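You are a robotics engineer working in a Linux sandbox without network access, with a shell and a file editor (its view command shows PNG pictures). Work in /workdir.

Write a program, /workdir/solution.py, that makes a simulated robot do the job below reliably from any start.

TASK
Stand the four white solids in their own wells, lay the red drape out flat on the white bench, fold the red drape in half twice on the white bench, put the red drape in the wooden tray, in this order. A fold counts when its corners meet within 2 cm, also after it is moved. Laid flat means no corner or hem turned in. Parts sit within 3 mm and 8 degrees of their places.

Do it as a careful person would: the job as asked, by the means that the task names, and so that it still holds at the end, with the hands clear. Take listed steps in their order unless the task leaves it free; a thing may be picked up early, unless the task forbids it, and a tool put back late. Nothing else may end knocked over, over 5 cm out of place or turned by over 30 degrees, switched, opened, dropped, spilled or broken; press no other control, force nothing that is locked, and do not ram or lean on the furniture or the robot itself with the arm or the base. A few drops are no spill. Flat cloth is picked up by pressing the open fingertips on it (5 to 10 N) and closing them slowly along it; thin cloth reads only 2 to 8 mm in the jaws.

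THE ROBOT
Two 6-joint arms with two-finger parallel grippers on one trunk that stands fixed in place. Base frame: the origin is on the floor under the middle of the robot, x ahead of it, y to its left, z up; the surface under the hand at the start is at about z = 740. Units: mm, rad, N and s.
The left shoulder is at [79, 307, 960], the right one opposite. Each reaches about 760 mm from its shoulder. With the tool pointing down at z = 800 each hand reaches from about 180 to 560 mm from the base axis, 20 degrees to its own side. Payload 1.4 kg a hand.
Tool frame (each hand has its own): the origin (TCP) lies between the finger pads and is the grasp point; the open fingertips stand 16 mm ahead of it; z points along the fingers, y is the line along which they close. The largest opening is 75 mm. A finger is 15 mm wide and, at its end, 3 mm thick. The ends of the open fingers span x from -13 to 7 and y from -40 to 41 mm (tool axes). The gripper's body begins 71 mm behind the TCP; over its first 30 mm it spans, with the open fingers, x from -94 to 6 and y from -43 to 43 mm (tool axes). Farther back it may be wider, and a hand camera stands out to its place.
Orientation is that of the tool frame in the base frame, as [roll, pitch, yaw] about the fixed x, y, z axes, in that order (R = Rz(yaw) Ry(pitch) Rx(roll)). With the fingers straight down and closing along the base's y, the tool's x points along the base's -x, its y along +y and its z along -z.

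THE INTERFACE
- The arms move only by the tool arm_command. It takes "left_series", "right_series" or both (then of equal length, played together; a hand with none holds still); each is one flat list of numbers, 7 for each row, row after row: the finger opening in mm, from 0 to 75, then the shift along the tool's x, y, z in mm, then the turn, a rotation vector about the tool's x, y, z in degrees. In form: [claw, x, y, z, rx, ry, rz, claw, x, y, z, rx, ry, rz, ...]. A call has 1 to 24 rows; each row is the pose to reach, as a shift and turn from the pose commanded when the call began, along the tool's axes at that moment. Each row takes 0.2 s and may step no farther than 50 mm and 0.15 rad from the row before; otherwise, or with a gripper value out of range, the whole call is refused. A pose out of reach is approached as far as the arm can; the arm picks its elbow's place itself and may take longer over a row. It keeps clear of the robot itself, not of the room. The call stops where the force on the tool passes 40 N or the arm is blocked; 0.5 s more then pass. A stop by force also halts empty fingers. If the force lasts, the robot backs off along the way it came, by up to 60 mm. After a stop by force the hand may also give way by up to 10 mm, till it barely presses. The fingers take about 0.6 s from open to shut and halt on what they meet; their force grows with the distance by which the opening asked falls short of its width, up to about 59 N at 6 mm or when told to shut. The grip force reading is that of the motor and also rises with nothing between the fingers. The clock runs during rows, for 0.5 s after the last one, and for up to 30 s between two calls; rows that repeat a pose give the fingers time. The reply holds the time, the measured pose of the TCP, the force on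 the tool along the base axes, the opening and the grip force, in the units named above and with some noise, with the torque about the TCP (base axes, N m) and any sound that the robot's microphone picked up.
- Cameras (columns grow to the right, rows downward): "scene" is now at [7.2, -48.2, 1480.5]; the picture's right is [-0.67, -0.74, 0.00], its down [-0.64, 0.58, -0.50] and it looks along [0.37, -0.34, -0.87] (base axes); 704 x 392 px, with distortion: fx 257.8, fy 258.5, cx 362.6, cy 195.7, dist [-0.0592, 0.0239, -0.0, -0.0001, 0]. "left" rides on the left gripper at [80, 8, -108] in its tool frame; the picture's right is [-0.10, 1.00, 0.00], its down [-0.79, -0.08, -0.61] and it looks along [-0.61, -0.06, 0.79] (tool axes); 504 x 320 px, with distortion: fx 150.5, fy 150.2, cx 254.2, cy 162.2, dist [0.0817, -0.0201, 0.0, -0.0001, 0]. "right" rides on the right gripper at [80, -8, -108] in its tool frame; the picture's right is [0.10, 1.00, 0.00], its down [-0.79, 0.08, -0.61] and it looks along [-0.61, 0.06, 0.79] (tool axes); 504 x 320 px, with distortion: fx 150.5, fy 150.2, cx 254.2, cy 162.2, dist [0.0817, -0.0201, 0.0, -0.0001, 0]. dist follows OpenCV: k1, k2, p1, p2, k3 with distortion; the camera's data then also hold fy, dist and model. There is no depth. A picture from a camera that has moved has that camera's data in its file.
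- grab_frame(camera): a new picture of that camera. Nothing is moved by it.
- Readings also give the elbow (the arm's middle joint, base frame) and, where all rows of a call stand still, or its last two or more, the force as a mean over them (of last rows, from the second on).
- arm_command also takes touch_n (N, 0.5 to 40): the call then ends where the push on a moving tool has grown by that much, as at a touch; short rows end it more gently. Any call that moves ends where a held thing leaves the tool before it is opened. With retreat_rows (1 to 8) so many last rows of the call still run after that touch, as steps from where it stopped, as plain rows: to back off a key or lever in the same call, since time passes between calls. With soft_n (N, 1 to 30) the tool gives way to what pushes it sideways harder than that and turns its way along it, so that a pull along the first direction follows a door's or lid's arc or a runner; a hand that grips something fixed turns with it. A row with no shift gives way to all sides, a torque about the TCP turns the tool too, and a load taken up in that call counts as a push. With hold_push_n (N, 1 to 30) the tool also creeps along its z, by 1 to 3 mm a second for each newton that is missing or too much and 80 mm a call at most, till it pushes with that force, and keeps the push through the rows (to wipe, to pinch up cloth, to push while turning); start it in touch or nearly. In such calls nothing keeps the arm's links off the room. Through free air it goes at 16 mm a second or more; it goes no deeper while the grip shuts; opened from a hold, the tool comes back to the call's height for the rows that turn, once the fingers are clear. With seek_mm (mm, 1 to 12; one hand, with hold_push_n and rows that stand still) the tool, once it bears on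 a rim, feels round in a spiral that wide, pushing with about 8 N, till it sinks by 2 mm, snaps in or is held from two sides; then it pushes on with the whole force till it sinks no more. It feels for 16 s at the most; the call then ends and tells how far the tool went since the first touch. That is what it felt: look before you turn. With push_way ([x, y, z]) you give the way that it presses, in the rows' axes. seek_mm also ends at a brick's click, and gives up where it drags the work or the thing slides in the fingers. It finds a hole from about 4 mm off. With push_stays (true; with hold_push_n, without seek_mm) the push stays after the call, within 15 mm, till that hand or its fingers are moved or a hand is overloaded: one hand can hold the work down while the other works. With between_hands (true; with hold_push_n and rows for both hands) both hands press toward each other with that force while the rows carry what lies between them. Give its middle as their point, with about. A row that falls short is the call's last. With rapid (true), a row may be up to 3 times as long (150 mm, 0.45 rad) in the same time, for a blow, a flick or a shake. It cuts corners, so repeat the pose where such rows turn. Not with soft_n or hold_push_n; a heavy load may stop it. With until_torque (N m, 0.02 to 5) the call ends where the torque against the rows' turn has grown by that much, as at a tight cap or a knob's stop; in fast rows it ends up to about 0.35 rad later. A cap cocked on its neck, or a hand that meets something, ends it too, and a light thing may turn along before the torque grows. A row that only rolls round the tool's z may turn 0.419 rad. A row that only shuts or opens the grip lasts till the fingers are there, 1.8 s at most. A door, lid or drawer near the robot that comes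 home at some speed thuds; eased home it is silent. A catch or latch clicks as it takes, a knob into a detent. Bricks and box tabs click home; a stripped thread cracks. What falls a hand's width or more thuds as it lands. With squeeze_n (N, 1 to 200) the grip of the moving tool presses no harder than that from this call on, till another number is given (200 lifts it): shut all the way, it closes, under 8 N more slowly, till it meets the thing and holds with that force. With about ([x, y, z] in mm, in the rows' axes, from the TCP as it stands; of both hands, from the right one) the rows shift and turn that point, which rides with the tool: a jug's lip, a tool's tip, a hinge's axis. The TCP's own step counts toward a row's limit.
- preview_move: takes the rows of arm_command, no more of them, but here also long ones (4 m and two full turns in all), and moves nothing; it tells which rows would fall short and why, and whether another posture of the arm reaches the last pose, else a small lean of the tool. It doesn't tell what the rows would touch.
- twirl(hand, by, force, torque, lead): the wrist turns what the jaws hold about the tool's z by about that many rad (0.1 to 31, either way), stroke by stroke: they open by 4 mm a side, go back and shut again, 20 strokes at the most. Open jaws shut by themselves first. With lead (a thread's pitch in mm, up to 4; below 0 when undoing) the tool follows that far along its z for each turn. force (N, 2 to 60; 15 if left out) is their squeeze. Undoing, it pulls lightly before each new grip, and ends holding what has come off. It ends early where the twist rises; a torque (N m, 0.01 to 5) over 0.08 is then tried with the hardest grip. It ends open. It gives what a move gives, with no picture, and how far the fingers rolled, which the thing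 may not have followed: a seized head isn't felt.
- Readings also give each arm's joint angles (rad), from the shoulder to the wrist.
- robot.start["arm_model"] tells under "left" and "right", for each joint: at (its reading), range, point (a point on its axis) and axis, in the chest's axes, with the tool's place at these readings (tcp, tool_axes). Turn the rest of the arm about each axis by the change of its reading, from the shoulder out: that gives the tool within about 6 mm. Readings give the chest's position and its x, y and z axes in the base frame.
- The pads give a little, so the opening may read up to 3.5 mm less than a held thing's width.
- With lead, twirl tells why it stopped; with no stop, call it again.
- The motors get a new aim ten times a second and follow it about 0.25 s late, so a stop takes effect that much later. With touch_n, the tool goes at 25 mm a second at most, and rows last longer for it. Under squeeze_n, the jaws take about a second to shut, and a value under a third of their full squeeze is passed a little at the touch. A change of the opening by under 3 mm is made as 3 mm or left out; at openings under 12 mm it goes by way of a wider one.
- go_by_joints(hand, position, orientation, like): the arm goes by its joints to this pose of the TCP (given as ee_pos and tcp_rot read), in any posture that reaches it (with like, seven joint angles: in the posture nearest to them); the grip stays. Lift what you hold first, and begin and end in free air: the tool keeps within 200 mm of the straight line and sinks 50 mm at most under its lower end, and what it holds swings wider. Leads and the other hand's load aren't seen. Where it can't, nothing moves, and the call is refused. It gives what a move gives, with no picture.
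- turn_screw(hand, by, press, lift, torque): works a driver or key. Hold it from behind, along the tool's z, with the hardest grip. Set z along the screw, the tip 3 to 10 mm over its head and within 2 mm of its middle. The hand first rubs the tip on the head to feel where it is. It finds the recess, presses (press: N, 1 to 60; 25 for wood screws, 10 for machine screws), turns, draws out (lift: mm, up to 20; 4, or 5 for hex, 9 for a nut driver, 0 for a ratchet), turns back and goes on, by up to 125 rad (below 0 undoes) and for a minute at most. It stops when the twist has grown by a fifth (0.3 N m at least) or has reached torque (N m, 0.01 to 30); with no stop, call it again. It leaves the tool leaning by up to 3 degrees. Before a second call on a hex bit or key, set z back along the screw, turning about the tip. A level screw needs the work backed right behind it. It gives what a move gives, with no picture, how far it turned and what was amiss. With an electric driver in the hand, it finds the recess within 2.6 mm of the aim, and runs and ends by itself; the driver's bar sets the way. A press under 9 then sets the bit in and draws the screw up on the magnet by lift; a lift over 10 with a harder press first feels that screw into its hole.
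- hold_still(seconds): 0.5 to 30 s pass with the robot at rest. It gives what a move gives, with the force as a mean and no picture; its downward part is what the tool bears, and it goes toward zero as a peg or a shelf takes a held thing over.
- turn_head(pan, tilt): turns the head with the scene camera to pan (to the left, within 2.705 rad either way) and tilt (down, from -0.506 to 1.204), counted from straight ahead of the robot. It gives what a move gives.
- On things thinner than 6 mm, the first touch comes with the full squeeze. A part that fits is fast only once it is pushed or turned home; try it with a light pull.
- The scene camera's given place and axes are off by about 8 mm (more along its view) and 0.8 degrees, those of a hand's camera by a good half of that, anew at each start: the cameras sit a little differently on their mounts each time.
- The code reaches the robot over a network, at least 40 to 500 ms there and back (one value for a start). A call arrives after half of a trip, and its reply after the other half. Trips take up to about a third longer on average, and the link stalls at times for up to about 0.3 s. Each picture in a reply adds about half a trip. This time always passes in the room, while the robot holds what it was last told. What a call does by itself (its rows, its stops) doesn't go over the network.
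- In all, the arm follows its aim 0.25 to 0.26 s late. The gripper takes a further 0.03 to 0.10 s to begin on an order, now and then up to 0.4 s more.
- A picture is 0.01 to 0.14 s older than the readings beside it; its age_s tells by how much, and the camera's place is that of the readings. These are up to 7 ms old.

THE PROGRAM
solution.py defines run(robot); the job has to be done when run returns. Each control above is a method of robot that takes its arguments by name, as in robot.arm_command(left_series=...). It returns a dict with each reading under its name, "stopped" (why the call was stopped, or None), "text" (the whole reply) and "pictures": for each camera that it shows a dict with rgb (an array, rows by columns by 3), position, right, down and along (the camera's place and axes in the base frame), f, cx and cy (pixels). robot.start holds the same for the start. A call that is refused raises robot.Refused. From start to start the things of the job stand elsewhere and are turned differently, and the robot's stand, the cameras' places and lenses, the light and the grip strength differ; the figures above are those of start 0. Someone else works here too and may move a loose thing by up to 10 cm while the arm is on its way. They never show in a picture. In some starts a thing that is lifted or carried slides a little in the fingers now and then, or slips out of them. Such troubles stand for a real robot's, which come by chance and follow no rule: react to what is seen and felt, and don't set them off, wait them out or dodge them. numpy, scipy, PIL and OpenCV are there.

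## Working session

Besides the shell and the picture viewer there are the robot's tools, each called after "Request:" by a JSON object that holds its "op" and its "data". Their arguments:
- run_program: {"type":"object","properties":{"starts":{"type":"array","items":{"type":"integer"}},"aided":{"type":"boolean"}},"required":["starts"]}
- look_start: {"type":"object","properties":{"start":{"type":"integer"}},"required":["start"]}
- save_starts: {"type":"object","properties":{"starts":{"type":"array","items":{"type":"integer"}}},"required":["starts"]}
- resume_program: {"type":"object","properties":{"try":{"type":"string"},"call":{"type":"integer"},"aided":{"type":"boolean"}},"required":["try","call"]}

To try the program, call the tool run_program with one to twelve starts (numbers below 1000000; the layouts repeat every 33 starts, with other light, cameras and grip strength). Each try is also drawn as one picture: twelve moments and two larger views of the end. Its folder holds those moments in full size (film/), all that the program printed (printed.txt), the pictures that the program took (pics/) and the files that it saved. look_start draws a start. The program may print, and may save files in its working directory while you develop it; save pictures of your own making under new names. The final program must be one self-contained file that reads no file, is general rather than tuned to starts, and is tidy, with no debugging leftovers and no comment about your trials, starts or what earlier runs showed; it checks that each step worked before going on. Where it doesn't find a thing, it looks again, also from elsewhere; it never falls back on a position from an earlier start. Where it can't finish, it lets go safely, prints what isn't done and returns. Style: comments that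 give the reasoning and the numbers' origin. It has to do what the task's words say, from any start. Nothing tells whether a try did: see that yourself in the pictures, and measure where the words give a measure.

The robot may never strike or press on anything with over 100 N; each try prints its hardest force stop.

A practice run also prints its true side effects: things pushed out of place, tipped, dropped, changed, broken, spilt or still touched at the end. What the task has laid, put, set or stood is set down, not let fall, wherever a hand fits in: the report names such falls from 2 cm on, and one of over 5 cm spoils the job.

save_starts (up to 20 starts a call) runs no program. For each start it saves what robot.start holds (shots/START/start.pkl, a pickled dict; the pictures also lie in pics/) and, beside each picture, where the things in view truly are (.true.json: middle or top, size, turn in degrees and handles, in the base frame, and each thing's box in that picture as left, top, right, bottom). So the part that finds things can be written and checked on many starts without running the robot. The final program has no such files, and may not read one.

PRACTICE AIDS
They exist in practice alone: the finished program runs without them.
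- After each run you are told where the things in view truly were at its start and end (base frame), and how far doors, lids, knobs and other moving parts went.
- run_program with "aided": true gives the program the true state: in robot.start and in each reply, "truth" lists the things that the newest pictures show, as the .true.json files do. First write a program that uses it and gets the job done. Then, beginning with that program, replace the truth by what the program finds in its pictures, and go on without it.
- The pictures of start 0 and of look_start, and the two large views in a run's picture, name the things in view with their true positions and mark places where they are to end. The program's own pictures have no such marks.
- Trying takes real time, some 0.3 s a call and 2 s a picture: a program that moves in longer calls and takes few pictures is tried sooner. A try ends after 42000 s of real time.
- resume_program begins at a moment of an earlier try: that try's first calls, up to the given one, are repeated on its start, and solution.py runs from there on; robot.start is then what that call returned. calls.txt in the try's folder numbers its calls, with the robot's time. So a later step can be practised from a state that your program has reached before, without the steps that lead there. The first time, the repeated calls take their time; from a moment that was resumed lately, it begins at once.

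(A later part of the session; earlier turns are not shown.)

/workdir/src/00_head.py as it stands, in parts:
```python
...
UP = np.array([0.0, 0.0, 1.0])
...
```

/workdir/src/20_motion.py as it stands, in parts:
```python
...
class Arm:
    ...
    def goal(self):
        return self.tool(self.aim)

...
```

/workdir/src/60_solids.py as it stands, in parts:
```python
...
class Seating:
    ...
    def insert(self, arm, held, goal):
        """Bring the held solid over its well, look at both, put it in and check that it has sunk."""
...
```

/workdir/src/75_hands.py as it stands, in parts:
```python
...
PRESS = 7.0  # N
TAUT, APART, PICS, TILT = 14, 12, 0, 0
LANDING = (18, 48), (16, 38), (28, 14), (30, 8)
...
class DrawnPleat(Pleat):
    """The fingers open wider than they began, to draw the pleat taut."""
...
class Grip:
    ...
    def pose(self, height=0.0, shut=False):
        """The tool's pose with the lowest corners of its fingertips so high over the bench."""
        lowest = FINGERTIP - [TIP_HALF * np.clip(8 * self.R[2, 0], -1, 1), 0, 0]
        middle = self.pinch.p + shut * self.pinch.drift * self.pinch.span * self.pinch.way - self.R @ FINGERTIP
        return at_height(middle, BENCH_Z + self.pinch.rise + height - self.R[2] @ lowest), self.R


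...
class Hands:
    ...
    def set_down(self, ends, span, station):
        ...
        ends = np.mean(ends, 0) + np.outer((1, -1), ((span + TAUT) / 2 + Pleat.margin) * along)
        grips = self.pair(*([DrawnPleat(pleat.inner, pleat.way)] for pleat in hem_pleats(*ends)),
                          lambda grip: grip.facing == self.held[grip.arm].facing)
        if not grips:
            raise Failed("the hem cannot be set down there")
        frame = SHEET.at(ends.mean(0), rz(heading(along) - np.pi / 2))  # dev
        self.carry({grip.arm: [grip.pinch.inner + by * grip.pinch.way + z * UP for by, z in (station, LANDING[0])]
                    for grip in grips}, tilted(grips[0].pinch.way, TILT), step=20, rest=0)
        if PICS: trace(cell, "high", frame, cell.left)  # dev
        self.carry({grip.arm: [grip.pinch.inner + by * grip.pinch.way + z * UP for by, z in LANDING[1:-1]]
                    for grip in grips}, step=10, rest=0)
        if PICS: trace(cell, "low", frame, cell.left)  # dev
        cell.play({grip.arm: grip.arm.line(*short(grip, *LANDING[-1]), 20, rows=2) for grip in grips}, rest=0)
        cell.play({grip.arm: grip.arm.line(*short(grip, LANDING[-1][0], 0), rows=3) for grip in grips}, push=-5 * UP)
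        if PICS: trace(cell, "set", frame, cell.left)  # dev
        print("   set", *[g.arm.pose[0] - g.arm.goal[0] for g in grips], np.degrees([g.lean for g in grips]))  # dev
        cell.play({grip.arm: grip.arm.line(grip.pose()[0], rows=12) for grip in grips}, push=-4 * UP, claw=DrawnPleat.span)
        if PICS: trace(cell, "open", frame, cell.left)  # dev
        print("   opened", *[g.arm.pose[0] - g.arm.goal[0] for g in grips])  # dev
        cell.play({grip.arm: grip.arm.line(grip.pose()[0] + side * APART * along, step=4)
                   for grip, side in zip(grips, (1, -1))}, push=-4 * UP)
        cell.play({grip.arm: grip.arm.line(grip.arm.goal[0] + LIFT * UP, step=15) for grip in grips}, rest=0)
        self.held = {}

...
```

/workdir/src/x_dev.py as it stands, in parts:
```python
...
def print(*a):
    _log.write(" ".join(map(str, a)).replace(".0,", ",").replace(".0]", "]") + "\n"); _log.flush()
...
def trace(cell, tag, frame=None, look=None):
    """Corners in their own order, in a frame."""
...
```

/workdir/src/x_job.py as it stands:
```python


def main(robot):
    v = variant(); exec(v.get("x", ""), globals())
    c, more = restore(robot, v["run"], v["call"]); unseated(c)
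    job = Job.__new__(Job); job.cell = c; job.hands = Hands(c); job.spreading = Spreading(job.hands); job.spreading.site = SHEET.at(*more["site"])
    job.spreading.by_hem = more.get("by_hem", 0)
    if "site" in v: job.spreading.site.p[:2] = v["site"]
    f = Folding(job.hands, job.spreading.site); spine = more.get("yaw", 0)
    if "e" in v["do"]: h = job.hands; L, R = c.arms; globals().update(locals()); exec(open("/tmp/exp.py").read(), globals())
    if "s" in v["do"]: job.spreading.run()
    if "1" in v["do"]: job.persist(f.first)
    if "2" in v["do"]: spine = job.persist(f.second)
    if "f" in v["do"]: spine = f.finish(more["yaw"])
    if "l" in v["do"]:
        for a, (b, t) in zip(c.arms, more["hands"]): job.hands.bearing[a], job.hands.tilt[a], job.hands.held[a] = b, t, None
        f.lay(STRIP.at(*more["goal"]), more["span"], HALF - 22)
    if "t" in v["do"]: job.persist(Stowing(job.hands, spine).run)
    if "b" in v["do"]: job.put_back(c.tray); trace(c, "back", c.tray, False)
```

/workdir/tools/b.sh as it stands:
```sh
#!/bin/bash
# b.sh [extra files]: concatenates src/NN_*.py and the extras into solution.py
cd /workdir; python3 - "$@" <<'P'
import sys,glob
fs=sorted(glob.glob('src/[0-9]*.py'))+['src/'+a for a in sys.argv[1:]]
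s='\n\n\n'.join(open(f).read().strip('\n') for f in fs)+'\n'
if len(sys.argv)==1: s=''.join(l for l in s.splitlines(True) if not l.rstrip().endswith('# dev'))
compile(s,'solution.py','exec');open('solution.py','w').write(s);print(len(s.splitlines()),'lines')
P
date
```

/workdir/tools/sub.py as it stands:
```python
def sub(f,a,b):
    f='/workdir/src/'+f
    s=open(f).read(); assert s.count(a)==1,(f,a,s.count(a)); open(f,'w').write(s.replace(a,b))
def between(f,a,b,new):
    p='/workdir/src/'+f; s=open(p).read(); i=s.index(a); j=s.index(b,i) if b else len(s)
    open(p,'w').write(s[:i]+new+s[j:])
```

```bash
cd /workdir; ls runs/134_start5/ runs/134_start5/pics | head -50; cat runs/134_start5/log.txt; cat tools/dm.py; cat src/20_motion.py | sed -n 1,311p
```

```text
runs/134_start5/:
calls.txt
dbg_187_high.jpg
dbg_187_high.pkl
dbg_189_low.jpg
dbg_189_low.pkl
dbg_192_set.jpg
dbg_192_set.pkl
dbg_194_open.jpg
dbg_194_open.pkl
dbg_199_spread.jpg
dbg_199_spread.pkl
film
film.png
keep_185.pkl
keep_199.pkl
log.txt
pics
printed.txt
solution.py
texts.txt

runs/134_start5/pics:
200_scene.json
200_scene.png
201_scene.json
201_scene.png
205_left.json
205_left.png
206_right.json
206_right.png
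222_left.json
222_left.png
224_left.json
224_left.png
227_left.json
227_left.png
229_left.json
229_left.png
234_scene.json
234_scene.png
VARIANT run="082_start5",call=167,do="e",x="PICS=1"
   refind holder 0.88 vs truth [-0.4  3.2  2.1] tilt 0/0
   refind tray 0.87 None
   quad [452.3  58. ] len [378.1 387.7 390.  383. ] blunt [-0.   2.6  3.   4.8] waves [5.5 2.3 5.9 2. ] area 0.958
   agreement 0.99 left [369.8 253.5] [-98.   0.] 0.40 Pleat
   agreement 1.00 right [ 317.3 -105.4] [82.  0.] 0.43 Pleat
   pressed left [-5.2  1.7 -1.3] [-0.7 -0.9 11.7]
   pressed right [-2.7 -3.7 -1.2] [ 1.  -0.3 10.9]
   shut left [-15.2   3.9  -1.5] [-6.1 -0.5  9.8]
   shut right [-5.2 -4.3 -1.3] [-6.2 -1.4  8.9]
   widths [2.2, 2.2] call 180
   lack 0.00 [ -7. -29.  -1.  16. -31.   2.]
   lack 0.00 [ -7. -29.  -1.  16. -31.   2.]
   lack 0.00 [ -6. -29.  -1.  15. -29.   1.]
   stretch 411 381
   lack 0.00 [ -5. -51.  -4.  14. -51.   4.]
T high x 91,417,392,95 y 196,166,-220,-200 z 30,1,1,31 top 76 tip 98,191,45 w2.2 tip 98,-191,48 w2.2 
T low x 103,417,392,101 y 197,166,-221,-199 z 1,1,1,1 top 43 tip 114,190,10 w2.2 tip 110,-189,14 w2.2 
T set x 102,414,393,98 y 197,167,-221,-196 z 1,1,1,1 top 29 tip 115,190,-1 w2.2 tip 114,-186,-1 w2.2 
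   set [ 3.6 -6.9 -0.8] [ 5.  10.1 -1.1] [0. 0.]
T open x -4,308,381,-6 y 198,237,-146,-201 z 0,1,1,0 top 24 tip 46,190,1 w74.1 tip 46,-190,0 w73.8 
   opened [ 2.  -6.6  1.4] [ 3.7  6.6 -0.2]
   refind holder 0.88 vs truth [-0.3  3.2  2.1] tilt 0/0
   refind tray 0.88 vs truth [-3.2  1.8  1.5] tilt 0/0
   quad [442.5  94.5] len [317.4 383.6 386.  380.4] blunt [0.5 1.6 4.2 3.9] waves [ 5.1  1.  11.   1.9] area 0.877
RESULT flat [312. 388. 390. 394.] z [1. 1. 1. 1.] top 23.0 open 0.89 call 199 real 954
real 954
#!/usr/bin/env python3
"""dm.py cols scale files: montage of dbg jpgs, hand views cut round the fingers, scene views round the red"""
import sys,cv2,numpy as np
from mont import mont
ims=[]
for f in sys.argv[3:]:
    im=cv2.imread(f)
    if im.shape[1]<1100: ims.append(im[60:460,254:754]); continue
    i=im.astype(int); m=cv2.morphologyEx(np.uint8(i[...,2]-2*i[...,1]+i[...,0]>45),cv2.MORPH_OPEN,np.ones((7,7)))
    ys,xs=np.nonzero(m); cx,cy=((xs.min()+xs.max())//2,(ys.min()+ys.max())//2) if len(xs) else (700,400)
    cx=np.clip(cx,250,im.shape[1]-250); cy=np.clip(cy,200,im.shape[0]-200); ims.append(im[cy-200:cy+200,cx-250:cx+250])
cv2.imwrite('/workdir/v/a.png',mont(ims,int(sys.argv[1]),float(sys.argv[2]),[f.split('start')[-1].replace('dbg_','')[:-4] for f in sys.argv[3:]]))
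# -------------------------------------------------------------------- motion

# The joints are springs (N m per rad) with dry friction: each comes to rest
# short of its aim by DEAD_BAND, half the width of its hysteresis loop.
STIFFNESS = np.array([80.0, 80.0, 80.0, 10.0, 10.0, 10.0])
DEAD_BAND = np.radians([0.3, 1.45, 1.0, 0.8, 0.65, 0.55])
# Behind the motor, each link trails by the play of its gear.
GEAR_PLAY = np.radians([0.14, 0.08, 0.04, 0.04, 0.07, 0.08])
JITTER = np.radians(0.15)  # the scatter of where a joint comes to rest
ROW_MM, ROW_RAD, CALL_ROWS = 48.0, 0.145, 24  # just inside arm_command's limits
ARMS_APART = 25.0  # each arm may trail its command by some 10 mm
DETOURS = sorted(itertools.product(range(0, 121, 20), range(-60, 121, 20)), key=lambda d: np.hypot(*d))
LIFT = 95.0  # how far a hand comes straight down and goes straight up
CLEAR_Z = BENCH_Z + 115  # a hand above this passes over everything on the bench


def spread_over(knots, count, way=None):
    """So many even steps through knots that lie so far along a way; the first knot is left out."""
    way = np.arange(len(knots)) if way is None else way
    return np.array([np.interp(np.linspace(0, way[-1], count + 1)[1:], way, k) for k in np.transpose(knots)]).T


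class Arm:
    """One arm: what it was told, what it reads, and how its readings err."""

    def __init__(self, hand, reading):
        self.hand, self.shoulder = hand, SHOULDER[hand]
        self.ahead = inverse(hand, self.shoulder + [300, 0, -100], tool_turn(0))
        self.set_error(np.zeros(12))
        self.wall = level(0), 1000.0  # the way to the wall behind the bench and its distance, once they are known
        self.update(reading)
        self.told, self.claw = self.read, OPEN  # the pose that the next rows count from
        self.forget_aim()

    def forget_aim(self):
        self.drag = np.zeros(6)  # the way that each joint last moved, -1 to 1
        self.aim = self.q        # the true joint angles that are aimed at
        self.push = np.zeros(3)  # the force that the tool is asked to exert
        self.trim = np.zeros(6)  # what settling has added to the command

    def set_error(self, error):
        """Six joint offsets, then a shift and a turn of the whole arm.

        The shift is counted at a tool ahead of the shoulder, where it is least.
        """
        self.error, self.offset, self.turn = error, error[:6], turn_matrix(error[9:])
        read, true = (forward(self.hand, self.ahead + d)[0] for d in (0, self.offset))
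        self.shift = read + error[6:9] - self.turn @ true

    def tool(self, q):
        """The true pose of the tool at true joint angles."""
        p, R = forward(self.hand, q)
        return self.turn @ p + self.shift, self.turn @ R

    def joints(self, p, R):
        return inverse(self.hand, (p - self.shift) @ self.turn, self.turn.T @ R)

    def update(self, reading):
        turn = Rotation.from_euler("xyz", reading[self.hand + "_tcp_rot"]).as_matrix()
        self.read = (np.array(reading[self.hand + "_ee_pos"], float), turn)
        self.width = float(reading[self.hand + "_width"])
        self.force = np.array(reading[self.hand + "_contact_force"], float)

    @property
    def q(self):
        return inverse(self.hand, *self.read) + self.offset - GEAR_PLAY * self.drag

    @property
    def pose(self):
        return self.tool(self.q)

    @property
    def goal(self):
        return self.tool(self.aim)

    def leeways(self, p, R):
        """About the radians left to the joint stops, to singular elbow, wrist and shoulder, to robot, wall and bench."""
        q = self.joints(p, R)
        short = norm(self.tool(q)[0] - p) if q[2] <= ELBOW_STRAIGHT else 0.0
        centres, radii = p + OPEN_HAND[:, :3] @ R.T, OPEN_HAND[:, 3]
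        # Within 0.35 rad of a straight elbow, its friction alone reads as 40 N and stops the arm.
        return np.append(np.minimum(q - self.offset - Q_LOW, Q_HIGH + self.offset - q),
                         [0.5 * (q[2] - ELBOW_STRAIGHT - 0.35) - short / 100, 1.25 - abs(q[4] - np.pi / 2),
                          (norm((p - R @ HAND - self.shoulder)[:2]) - 45) / 300,
                          (body_gap(self.hand, q - self.offset) - 10) / 150,
                          (self.wall[1] - centres @ self.wall[0] - radii).min() / 200,
                          (centres[:, 2] - radii - BENCH_Z)[BEHIND_FINGERS].min() / 70])

    def leeway(self, p, R):
        return self.leeways(p, R).min()

    def line(self, p, R=None, step=30.0, rows=1, start=None):
        """Joint rows that take the tool along a straight line."""
        p0, R0 = start or self.goal
        turn = turn_vector(R0.T @ (R0 if R is None else R))
        n = int(np.ceil(max(rows, norm(p - p0) / step, norm(turn) * 280 / step)))
        return [self.joints(p0 + t * (p - p0), R0 @ turn_matrix(t * turn))
                for t in np.arange(1, n + 1) / n]

    def swing(self, p, R, floor=CLEAR_Z, step=40.0):
        """Joint rows to a pose: by the joints, but over floor and round the robot itself."""
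        def cleared(q):
            place, turn = self.tool(q)
            lowest = (place[2] + OPEN_HAND[:, :3] @ turn[2] - OPEN_HAND[:, 3]).min()
            place = place + max(0.0, floor - lowest) * UP
            out = level(heading(place - self.shoulder))
            for rise, away in DETOURS:
                if self.leeway(place + rise * UP + away * out, turn) > enough:
                    return self.joints(place + rise * UP + away * out, turn)
            return q

        enough = min(0.08, self.leeway(p, R), self.leeway(*self.goal)) - 0.01
        end = self.joints(p, R)
        knots = np.array([self.aim, *map(cleared, np.linspace(self.aim, end, 25)), end])
        poses = [self.tool(q) for q in knots]
        way = np.cumsum([0] + [max(norm(b[0] - a[0]), 300 * norm(turn_vector(a[1].T @ b[1])), 1e-3)
                               for a, b in zip(poses, poses[1:])])
        self.trim = np.zeros(6)
        return spread_over(knots, int(np.ceil(way[-1] / step)), way)

    def order(self, q, push):
        """The pose to command so that the joints come to q and the tool exerts push."""
        self.drag = np.clip(self.drag + (q - self.aim) / 0.002, -1, 1)
        self.aim, self.push = q, push
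        points, _, p, _ = chain(self.hand, q)
        band = DEAD_BAND.copy()
        # The shoulder's friction grows with its load, so with the wrist's reach.
        band[1] *= 0.55 + 0.45 * norm((points[3] - points[1])[:2]) / 380
        spring = jacobian(self.hand, q)[:3].T @ push / 1000 / STIFFNESS
        told = q - self.offset + self.drag * (band + GEAR_PLAY) + spring + self.trim
        told[2] = max(told[2], ELBOW_STRAIGHT + 0.1)
        return forward(self.hand, np.clip(told, Q_LOW + 0.04, Q_HIGH - 0.04))

    def make_up(self):
        """Add to the command what each joint still lacks, where that is more than its jitter."""
        lack = self.aim - self.q
        matters = abs(lack) > JITTER + GEAR_PLAY
        # A joint that has gone too far must cross its dead band again, and then tends to jump.
        back = matters & (lack * self.drag < 0)
        self.trim += matters * lack - back * np.sign(lack) * 2 * JITTER
        self.drag = np.where(matters, np.sign(lack), self.drag)


def in_short_rows(tracks):
    """The same tracks, with rows put in wherever a step is longer than arm_command takes."""
    rows = {arm: [arm.told] for arm in tracks}
    for poses in zip(*tracks.values()):
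        steps = [(p - old[-1][0], turn_vector(old[-1][1].T @ R), claw)
                 for (p, R, claw), old in zip(poses, rows.values())]
        parts = int(max(max(norm(shift) / ROW_MM, norm(turn) / ROW_RAD) for shift, turn, _ in steps)) + 1
        for (shift, turn, claw), old in zip(steps, rows.values()):
            p, R = old[-1][:2]
            old += [(p + t * shift, R @ turn_matrix(t * turn), claw) for t in np.arange(1, parts + 1) / parts]
    return {arm: old[1:] for arm, old in rows.items()}


class Rig:
    """The robot with its two arms."""

    def __init__(self, robot):
        self.robot = robot
        self.left, self.right = self.arms = [Arm(hand, robot.start) for hand in SIDE]
        self.reply = robot.start

    def note(self, reply):
        self.reply = reply
        for arm in self.arms:
            arm.update(reply)

    def wait(self, seconds):
        self.note(self.robot.hold_still(seconds=seconds))

    def play(self, paths, claw=None, push=(0, 0, 0), rest=2):
        """Run joint rows ({arm: rows}) while the opening and the push ramp to new values.

        The wrists need two rows of rest to catch up.
        """
        n = max(len(path) for path in paths.values())
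        tracks = {arm: [] for arm in paths}
        for arm, path in paths.items():
            claw0, push0 = arm.claw, arm.push
            claw1 = claw0 if claw is None else claw[arm] if isinstance(claw, dict) else claw
            for t, q in zip(np.arange(1, n + 1) / n, spread_over([arm.aim, *path], n)):
                pose = arm.order(q, push0 + t * (np.asarray(push) - push0))
                opening = claw0 + t * (claw1 - claw0)
                # To narrow openings the fingers go by way of a wider one, which would ruck the cloth up.
                tracks[arm].append((*pose, opening * (opening > 13)))
            tracks[arm] += tracks[arm][-1:] * rest
        self.follow(tracks)

    def follow(self, tracks):
        """Command poses ({arm: [(place, turn, opening)]}), call after call.

        A joint that sticks in its dead band can stop a call as blocked, and a change in a pinched
        fold as a lost load. These are worth going on after, as is a joint that grazes its end.
        """
        stops = 0
        while any(tracks.values()):
            tracks = in_short_rows(tracks)
            done = min(CALL_ROWS, *map(len, tracks.values()))
            series = {}
            for arm, track in tracks.items():
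                p0, R0 = arm.told
                series[arm.hand + "_series"] = [
                    float(x) for p, R, claw in track[:done]
                    for x in (np.clip(claw, 0, OPEN), *(R0.T @ (p - p0)), *np.degrees(turn_vector(R0.T @ R)))]
            self.note(self.robot.arm_command(**series))
            short = re.search(".*out of reach.*", self.reply["text"])
            trouble = self.reply["stopped"] or (short and short[0])
            if trouble:
                print("  !", trouble[:150], [a.width for a in tracks])  # dev
                row = re.search(r"row (\d+)", trouble)
                done, stops = min(done, int(row[1])) if row else done, stops + 1 + ("outside" in trouble)
            for arm, track in tracks.items():
                arm.told, arm.claw = track[done - 1][:2], track[done - 1][2]
                if trouble:
                    self.resync(arm)
            if trouble and (stops > 3 or not re.search("blocked|left the|at its end|this posture", trouble)):
                for arm in tracks:
                    arm.forget_aim()
                raise Stopped(trouble)
            tracks = {arm: track[done - bool(trouble and not short):] for arm, track in tracks.items()}

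    def resync(self, arm):
        """Make the commanded pose known again by commanding the present one in the base frame."""
        p, R = arm.told = arm.read
        try:
            self.note(self.robot.go_by_joints(
                hand=arm.hand, position=p.tolist(),
                orientation=Rotation.from_matrix(R).as_euler("xyz").tolist(),
                like=list(self.reply[arm.hand + "_joint angles"])))
        except self.robot.Refused as refusal:
            print("The commanded pose is taken from the reading:", refusal)

    def move(self, arm, p, R=None, step=30.0, **options):
        self.play({arm: arm.line(p, R, step)}, **options)

    def stay(self, arms, rows, **options):
        """Rows in which only the opening or the push changes."""
        self.play({arm: [arm.aim] * rows for arm in arms}, **options)

    def settle(self, arms, within=2.5, tries=3):
        """Correct the command till the tools read within so many mm of their goals."""
        for _ in range(tries):
            off = [arm for arm in arms if norm(arm.pose[0] - arm.goal[0]) > within]
            if not off:
                return
            for arm in off:
                arm.make_up()
            self.stay(off, 2, rest=0)

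    def travel(self, arm, p, R, floor=CLEAR_Z, **options):
        self.travel_all({arm: (p, R)}, floor, **options)

    def travel_all(self, poses, floor=CLEAR_Z, **options):
        """Swing arms to poses ({arm: pose}), bowing outward or one after the other if that keeps them apart."""
        def gaps(rows):
            return np.array([arms_gap(*(dict(zip(rows, row)).get(arm, arm.aim) for arm in self.arms))
                             for row in zip(*rows.values())])

        paths = {arm: [arm.aim, *arm.swing(*pose, floor)] for arm, pose in poses.items()}
        n, choices = max(map(len, paths.values())) - 1, []
        bow = np.outer(np.minimum(1, 2 * np.sin(np.linspace(0, np.pi, n + 1)[1:])), [-1, 0, 0, 0, 0, 0])
        enough = min(ARMS_APART, *gaps({arm: (path[0], path[-1]) for arm, path in paths.items()})) - 2
        for aside, late in itertools.product((0.0, 0.15, 0.3, 0.5, 0.7), (None, *paths)[:2 * len(paths) - 1]):
            rows = {arm: spread_over(path, n) + aside * bow for arm, path in paths.items()}
            if aside and min(arm.leeway(*arm.tool(q)) for arm in rows for q in rows[arm]) < 0:
                continue
            if late:
                rows = {arm: np.pad(rows[arm], [(n, 0) if arm is late else (0, n), (0, 0)], "edge") for arm in rows}
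            choices.append((gaps(rows).min(), rows))
            if choices[-1][0] > enough:
                break
        self.play(max(choices, key=first)[1], **options)

    def let_go(self, arms, claw):
        """Ease the push, open and rise from where the hands truly are."""
        poses = {arm: arm.pose for arm in arms}
        for arm in arms:
            arm.trim = np.zeros(6)
        self.play({arm: arm.line(*pose) for arm, pose in poses.items()}, rest=1)
        self.stay(arms, 3, claw=claw, rest=1)
        self.play({arm: arm.line(p + np.clip(CLEAR_Z + 45 - p[2], 0, LIFT) * UP, step=12)
                   for arm, (p, _) in poses.items()})

    def back_off(self, arms):
        """After a stop: take the hands a little up and toward their shoulders, as far as they go."""
        for arm in arms:
            arm.forget_aim()
            try:
                back = at_height(arm.shoulder - arm.goal[0], 0)
                self.move(arm, arm.goal[0] + (norm(back) - 300) / 5 * unit(back) + 40 * UP, step=20)
            except Stopped as trouble:
                print(f"The {arm.hand} hand is held up: {trouble}")

    def park(self, arms, tries=4):
        """Swing arms, folded short, to their own sides, out of the scene camera's way."""
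        poses = {}
        for arm in arms:
            yaw = -SIDE[arm.hand] * np.radians(118)
            place = arm.shoulder + 210 * level(yaw) + 20 * UP
            if norm(arm.goal[0] - place) > 30:
                poses[arm] = place, tool_turn(yaw)
        try:
            if poses:
                self.travel_all(poses)
        except Stopped:
            if tries == 1:
                raise
            self.back_off(poses)
            self.park(arms, tries - 1)
```

```bash
cd /workdir; python3 - <<'E'
import cv2,numpy as np
ims=[cv2.imread('runs/134_start5/pics/%s_left.png'%n) for n in (224,227,229)]
ims=[cv2.resize(i[90:250,150:360],None,fx=3.0,fy=3.0,interpolation=cv2.INTER_CUBIC) for i in ims]
s=cv2.imread('runs/134_start5/dbg_199_spread.jpg'); print(s.shape)
cv2.imwrite('v/a.png',np.hstack(ims))
E
python3 - <<'E'
import re
for l in open('/workdir/runs/134_start5/texts.txt'):
    n=int(l.split()[0])
    if 189<=n<=195 and 'arm_command' in l: print(n,l[:900],'\n')
E
```

```text
(784, 1408, 3)
190 190 arm_command {'stopped': None, 'text': "t: 370.3\nleft_ee_pos: [406.2, 263.8, 764.0]\nleft_tcp_rot: [3.079, 0.028, 1.486]\nleft_contact_force: [-4.7, -0.4, 2.3]\nleft_wrist_torque: [-0.02, 0.04, 0.07]\nleft_width: 2.2\nleft_gripper_force: 54.7\nleft_joint angles: [0.22, 0.553, 0.0, 2.049, 0.473, 1.552, -1.435]\nleft_elbow: [215.0, 264.9, 1185.1]\nright_ee_pos: [369.7, -104.0, 769.4]\nright_tcp_rot: [-3.109, 0.065, -1.618]\nright_contact_force: [-5.9, -1.6, 1.7]\nright_wrist_torque: [-0.01, 0.08, -0.04]\nright_width: 2.2\nright_gripper_force: 47.7\nright_joint angles: [0.644, 0.653, 0.0, 1.834, 0.588, 1.541, -0.878]\nright_elbow: [204.1, -191.8, 1170.0]\nleft joints allow a turn about the tool's z of: [0.524, -3.665]\nright joints allow a turn about the tool's z of: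 [3.142, -1.047]\nchest position: [0.1, -0.1, 960.1]\nchest axes: [[1.0, 0.0, 0.0], [0.0, 1.0, 0.0], [0.0, 0.0, 1.0]]\nhea 

191 191 arm_command {'stopped': None, 'text': "t: 371.9\nleft_ee_pos: [405.9, 263.2, 757.9]\nleft_tcp_rot: [3.072, 0.031, 1.484]\nleft_contact_force: [1.1, -2.9, 11.1]\nleft_mean force: [2.21, -2.82, 11.96]\nleft_wrist_torque: [-0.05, 0.15, 0.1]\nleft_width: 2.2\nleft_gripper_force: 54.6\nleft_joint angles: [0.222, 0.564, 0.0, 2.065, 0.438, 1.548, -1.436]\nleft_elbow: [217.1, 265.1, 1183.0]\nright_ee_pos: [369.4, -102.6, 756.7]\nright_tcp_rot: [-3.107, 0.071, -1.616]\nright_contact_force: [2.1, 4.2, 8.9]\nright_mean force: [1.91, 3.33, 9.33]\nright_wrist_torque: [-0.07, 0.08, -0.05]\nright_width: 2.2\nright_gripper_force: 48.0\nright_joint angles: [0.644, 0.681, 0.0, 1.847, 0.541, 1.538, -0.878]\nright_elbow: [209.1, -187.8, 1165.1]\nleft joints allow a turn about the tool's z of: [0.524, -3.665]\nright joints allow a turn about the tool's z of: [3.142, -1.047]\nchest position: [-0.2, -0.2,  

193 193 arm_command {'stopped': None, 'text': "t: 375.4\nleft_ee_pos: [337.8, 267.2, 760.9]\nleft_tcp_rot: [3.068, 0.037, 1.482]\nleft_contact_force: [4.8, -0.7, 1.6]\nleft_mean force: [4.53, -0.84, 1.71]\nleft_wrist_torque: [-0.01, 0.21, -0.01]\nleft_width: 74.1\nleft_gripper_force: 0.1\nleft_joint angles: [0.258, 0.375, 0.0, 2.375, 0.314, 1.546, -1.4]\nleft_elbow: [173.1, 269.8, 1206.1]\nright_ee_pos: [299.7, -98.3, 758.3]\nright_tcp_rot: [-3.119, 0.07, -1.618]\nright_contact_force: [4.9, 2.5, 1.2]\nright_mean force: [4.91, 3.41, 0.65]\nright_wrist_torque: [-0.06, 0.17, 0.05]\nright_width: 73.8\nright_gripper_force: 0.1\nright_joint angles: [0.778, 0.545, 0.0, 2.089, 0.44, 1.539, -0.744]\nright_elbow: [171.9, -189.9, 1186.0]\nleft joints allow a turn about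 the tool's z of: [0.524, -3.665]\nright joints allow a turn about the tool's z of: [2.967, -1.222]\nchest position: [0.1, -0.1, 960.1]\ 

195 195 arm_command {'stopped': None, 'text': "t: 377.2\nleft_ee_pos: [338.1, 276.1, 760.5]\nleft_tcp_rot: [3.072, 0.058, 1.487]\nleft_contact_force: [3.2, -3.5, 3.0]\nleft_mean force: [3.29, -3.99, 2.6]\nleft_wrist_torque: [-0.05, 0.21, 0.1]\nleft_width: 74.1\nleft_gripper_force: 0.0\nleft_joint angles: [0.213, 0.37, 0.0, 2.381, 0.314, 1.524, -1.438]\nleft_elbow: [173.0, 276.0, 1206.1]\nright_ee_pos: [299.6, -108.3, 758.0]\nright_tcp_rot: [-3.119, 0.084, -1.625]\nright_contact_force: [2.3, 4.2, -0.2]\nright_mean force: [2.28, 4.66, 0.44]\nright_wrist_torque: [-0.05, 0.03, -0.11]\nright_width: 73.8\nright_gripper_force: 0.2\nright_joint angles: [0.75, 0.52, 0.0, 2.133, 0.412, 1.529, -0.763]\nright_elbow: [170.0, -196.9, 1189.0]\nleft joints allow a turn about the tool's z of: [0.524, -3.665]\nright joints allow a turn about the tool's z of: [2.967, -1.222]\nchest position: [-0.0, -0.1, 960.1 
```

View /workdir/v/a.png

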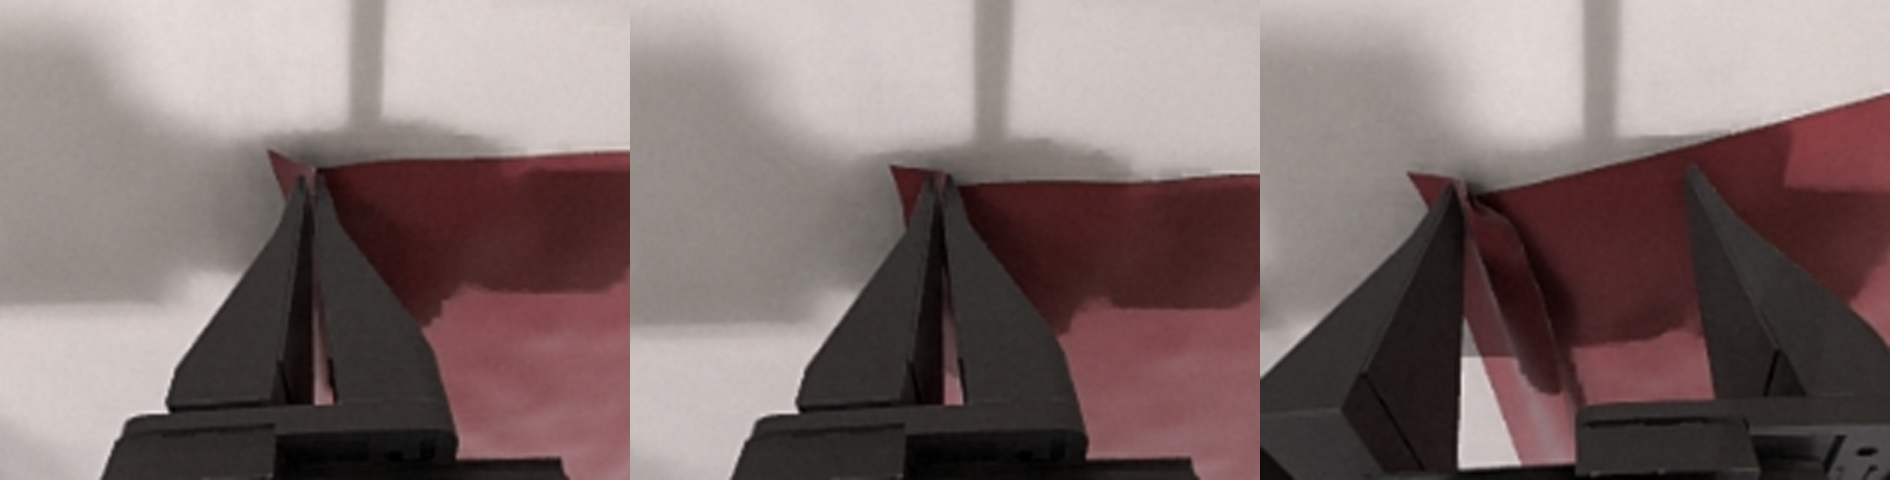

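```bash
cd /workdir
python3 - <<'E'
import sys; sys.path.insert(0,'tools')
from sub import *
sub('75_hands.py','TAUT, APART, PICS, TILT = 14, 12, 0, 0','TAUT, APART, PICS, TILT, OPEN_N = 14, 12, 0, 0, 12')
sub('75_hands.py','rows=3) for grip in grips}, push=-5 * UP)','rows=3) for grip in grips}, push=-OPEN_N * UP)')
sub('75_hands.py','rows=12) for grip in grips}, push=-4 * UP, claw=DrawnPleat.span)','rows=12) for grip in grips}, push=-OPEN_N * UP, claw=DrawnPleat.span)')
sub('75_hands.py','''print("   opened", *[g.arm.pose[0] - g.arm.goal[0] for g in grips])  # dev''','''print("   opened", *[(g.arm.pose[0] - g.arm.goal[0], g.arm.force, "tilt %.1f" % np.degrees(g.facing * g.arm.pose[1][2, 1])) for g in grips])  # dev''')
sub('75_hands.py','''print("   set", *[g.arm.pose[0] - g.arm.goal[0] for g in grips], np.degrees([g.lean for g in grips]))  # dev''','''print("   set", *[(g.arm.pose[0] - g.arm.goal[0], "tilt %.1f" % np.degrees(g.facing * g.arm.pose[1][2, 1])) for g in grips], np.degrees([g.lean for g in grips]))  # dev''')
sub('75_hands.py','''if PICS: trace(cell, "high", frame, cell.left)  # dev''','''if PICS > 1: trace(cell, "high", frame, cell.left)  # dev''')
sub('75_hands.py','''if PICS: trace(cell, "low", frame, cell.left)  # dev''','''if PICS > 1: trace(cell, "low", frame, cell.left)  # dev''')
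E
cat > /tmp/variants <<'E'
run="134_start5",call=185,do="e",x="PICS=1;OPEN_N=12"
run="134_start5",call=185,do="e",x="PICS=1;OPEN_N=12;DrawnPleat.tipped=-0.03"
E
tools/b.sh x_dev.py x_job.py
```

```text
3162 lines
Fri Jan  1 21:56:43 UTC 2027
```

Request:
{"op": "resume_program", "data": {"try": "134_start5", "call": 185, "aided": true}}

```text
start 5: the program ran to its end; ended at 386 s after 12 calls; force stops 0; side effects: drape tray was pushed out of place; picture: runs/135_start5/film.png
truly, at the start (base frame, mm): wooden holder middle [525.0, 409.0, 752.0], turned 157.0 degrees; white cube middle [226.0, 429.0, 770.0], turned -84.0 degrees; white cylinder middle [306.0, 437.0, 783.0], turned -84.0 degrees; white six-sided prism middle [318.0, 531.0, 779.0], turned -72.0 degrees; white ball middle [217.0, 512.0, 774.0], turned -84.0 degrees; red drape middle [380.0, 161.0, 762.0], its own corners [[400.0, 188.0, 740.0], [295.0, 250.0, 741.0], [379.0, 95.0, 741.0], [499.0, 101.0, 743.0]], 23% lying open; white bench top [496.0, 140.0, 740.0], turned 90.0 degrees; drape tray top [319.0, -105.0, 745.0], turned -96.0 degrees; wooden tray middle [319.0, -105.0, 754.0], turned -96.0 degrees; parts board middle [261.0, 475.0, 747.0], turned -84.0 degrees
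truly, at the end (base frame, mm): wooden holder middle [525.0, 409.0, 752.0], turned 157.0 degrees; white cube middle [226.0, 429.0, 770.0], turned -84.0 degrees; white cylinder middle [306.0, 437.0, 783.0], turned -84.0 degrees; white six-sided prism middle [318.0, 531.0, 779.0], turned -72.0 degrees; white ball middle [217.0, 512.0, 774.0], turned -84.0 degrees; red drape middle [435.0, 86.0, 742.0], its own corners [[290.0, 282.0, 741.0], [604.0, 294.0, 741.0], [640.0, -93.0, 741.0], [252.0, -113.0, 741.0]], 89% lying open; white bench top [496.0, 140.0, 740.0], turned 90.0 degrees; drape tray top [320.0, -306.0, 745.0], turned -95.0 degrees; parts board middle [261.0, 475.0, 747.0], turned -84.0 degrees
```

Request:
{"op": "resume_program", "data": {"try": "134_start5", "call": 185, "aided": true}}

```text
start 5: the program ran to its end; ended at 386 s after 12 calls; force stops 0; side effects: drape tray was pushed out of place; picture: runs/136_start5/film.png
truly, at the start (base frame, mm): wooden holder middle [525.0, 409.0, 752.0], turned 157.0 degrees; white cube middle [226.0, 429.0, 770.0], turned -84.0 degrees; white cylinder middle [306.0, 437.0, 783.0], turned -84.0 degrees; white six-sided prism middle [318.0, 531.0, 779.0], turned -72.0 degrees; white ball middle [217.0, 512.0, 774.0], turned -84.0 degrees; red drape middle [380.0, 161.0, 762.0], its own corners [[400.0, 188.0, 740.0], [295.0, 250.0, 741.0], [379.0, 95.0, 741.0], [499.0, 101.0, 743.0]], 23% lying open; white bench top [496.0, 140.0, 740.0], turned 90.0 degrees; drape tray top [319.0, -105.0, 745.0], turned -96.0 degrees; wooden tray middle [319.0, -105.0, 754.0], turned -96.0 degrees; parts board middle [261.0, 475.0, 747.0], turned -84.0 degrees
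truly, at the end (base frame, mm): wooden holder middle [525.0, 409.0, 752.0], turned 157.0 degrees; white cube middle [226.0, 429.0, 770.0], turned -84.0 degrees; white cylinder middle [306.0, 437.0, 783.0], turned -84.0 degrees; white six-sided prism middle [318.0, 531.0, 779.0], turned -72.0 degrees; white ball middle [217.0, 512.0, 774.0], turned -84.0 degrees; red drape middle [433.0, 82.0, 742.0], its own corners [[296.0, 286.0, 741.0], [602.0, 262.0, 741.0], [628.0, -107.0, 741.0], [258.0, -98.0, 741.0]], 85% lying open; white bench top [496.0, 140.0, 740.0], turned 90.0 degrees; drape tray top [320.0, -306.0, 745.0], turned -95.0 degrees; parts board middle [261.0, 475.0, 747.0], turned -84.0 degrees
```

```bash
cd /workdir; for r in 135 136; do cat runs/${r}_start5/log.txt | grep -v refind; done
```

```text
VARIANT run="134_start5",call=185,do="e",x="PICS=1;OPEN_N=12"
T set x 101,414,394,98 y 198,168,-220,-195 z 0,1,1,1 top 29 tip 113,190,-2 w2.2 tip 114,-185,-2 w2.2 
   set (array([ 2.4, -7.2, -2. ]), 'tilt 1.6') (array([ 4.5, 11.5, -2.2]), 'tilt 0.5') [0. 0.]
T open x 2,312,382,-1 y 197,235,-148,-202 z 0,1,1,0 top 23 tip 50,188,1 w74.1 tip 50,-190,-1 w73.5 
   opened (array([ 5.2, -8.8,  0.8]), array([ 4.8, -0.1,  7.6]), 'tilt 2.3') (array([ 7.3,  6.3, -0.6]), array([5.4, 2.9, 8. ]), 'tilt 0.8')
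   quad [445.3  89.8] len [320.9 386.1 383.1 381.9] blunt [5.1 0.9 2.9 2.4] waves [3.8 0.9 9.3 2.2] area 0.879
RESULT flat [314. 389. 389. 397.] z [1. 1. 1. 1.] top 25.0 open 0.89 call 197 real 178
real 178
VARIANT run="134_start5",call=185,do="e",x="PICS=1;OPEN_N=12;DrawnPleat.tipped=-0.03"
T set x 101,407,392,100 y 198,150,-220,-195 z 1,1,1,5 top 29 tip 113,190,-2 w2.2 tip 115,-185,-2 w2.2 
   set (array([ 2.4, -7.1, -2. ]), 'tilt -0.3') (array([ 5.6, 11.4, -1.9]), 'tilt -1.1') [0. 0.]
T open x 4,313,375,4 y 197,203,-162,-196 z 0,1,1,0 top 24 tip 52,188,0 w74.1 tip 53,-186,-1 w73.8 
   opened (array([ 7.6, -9.5, -0.1]), array([ 4.4, -0.5,  7.1]), 'tilt 0.8') (array([10.8,  9.7, -1. ]), array([6.3, 2.6, 6.8]), 'tilt 0.1')
   quad [446.9  85.7] len [316.  373.  364.3 378.9] blunt [2.4 0.7 2.9 4.5] waves [ 6.4  6.6 15.1  2. ] area 0.837
RESULT flat [307. 370. 370. 386.] z [1. 1. 1. 1.] top 25.0 open 0.85 call 197 real 95
real 95
```

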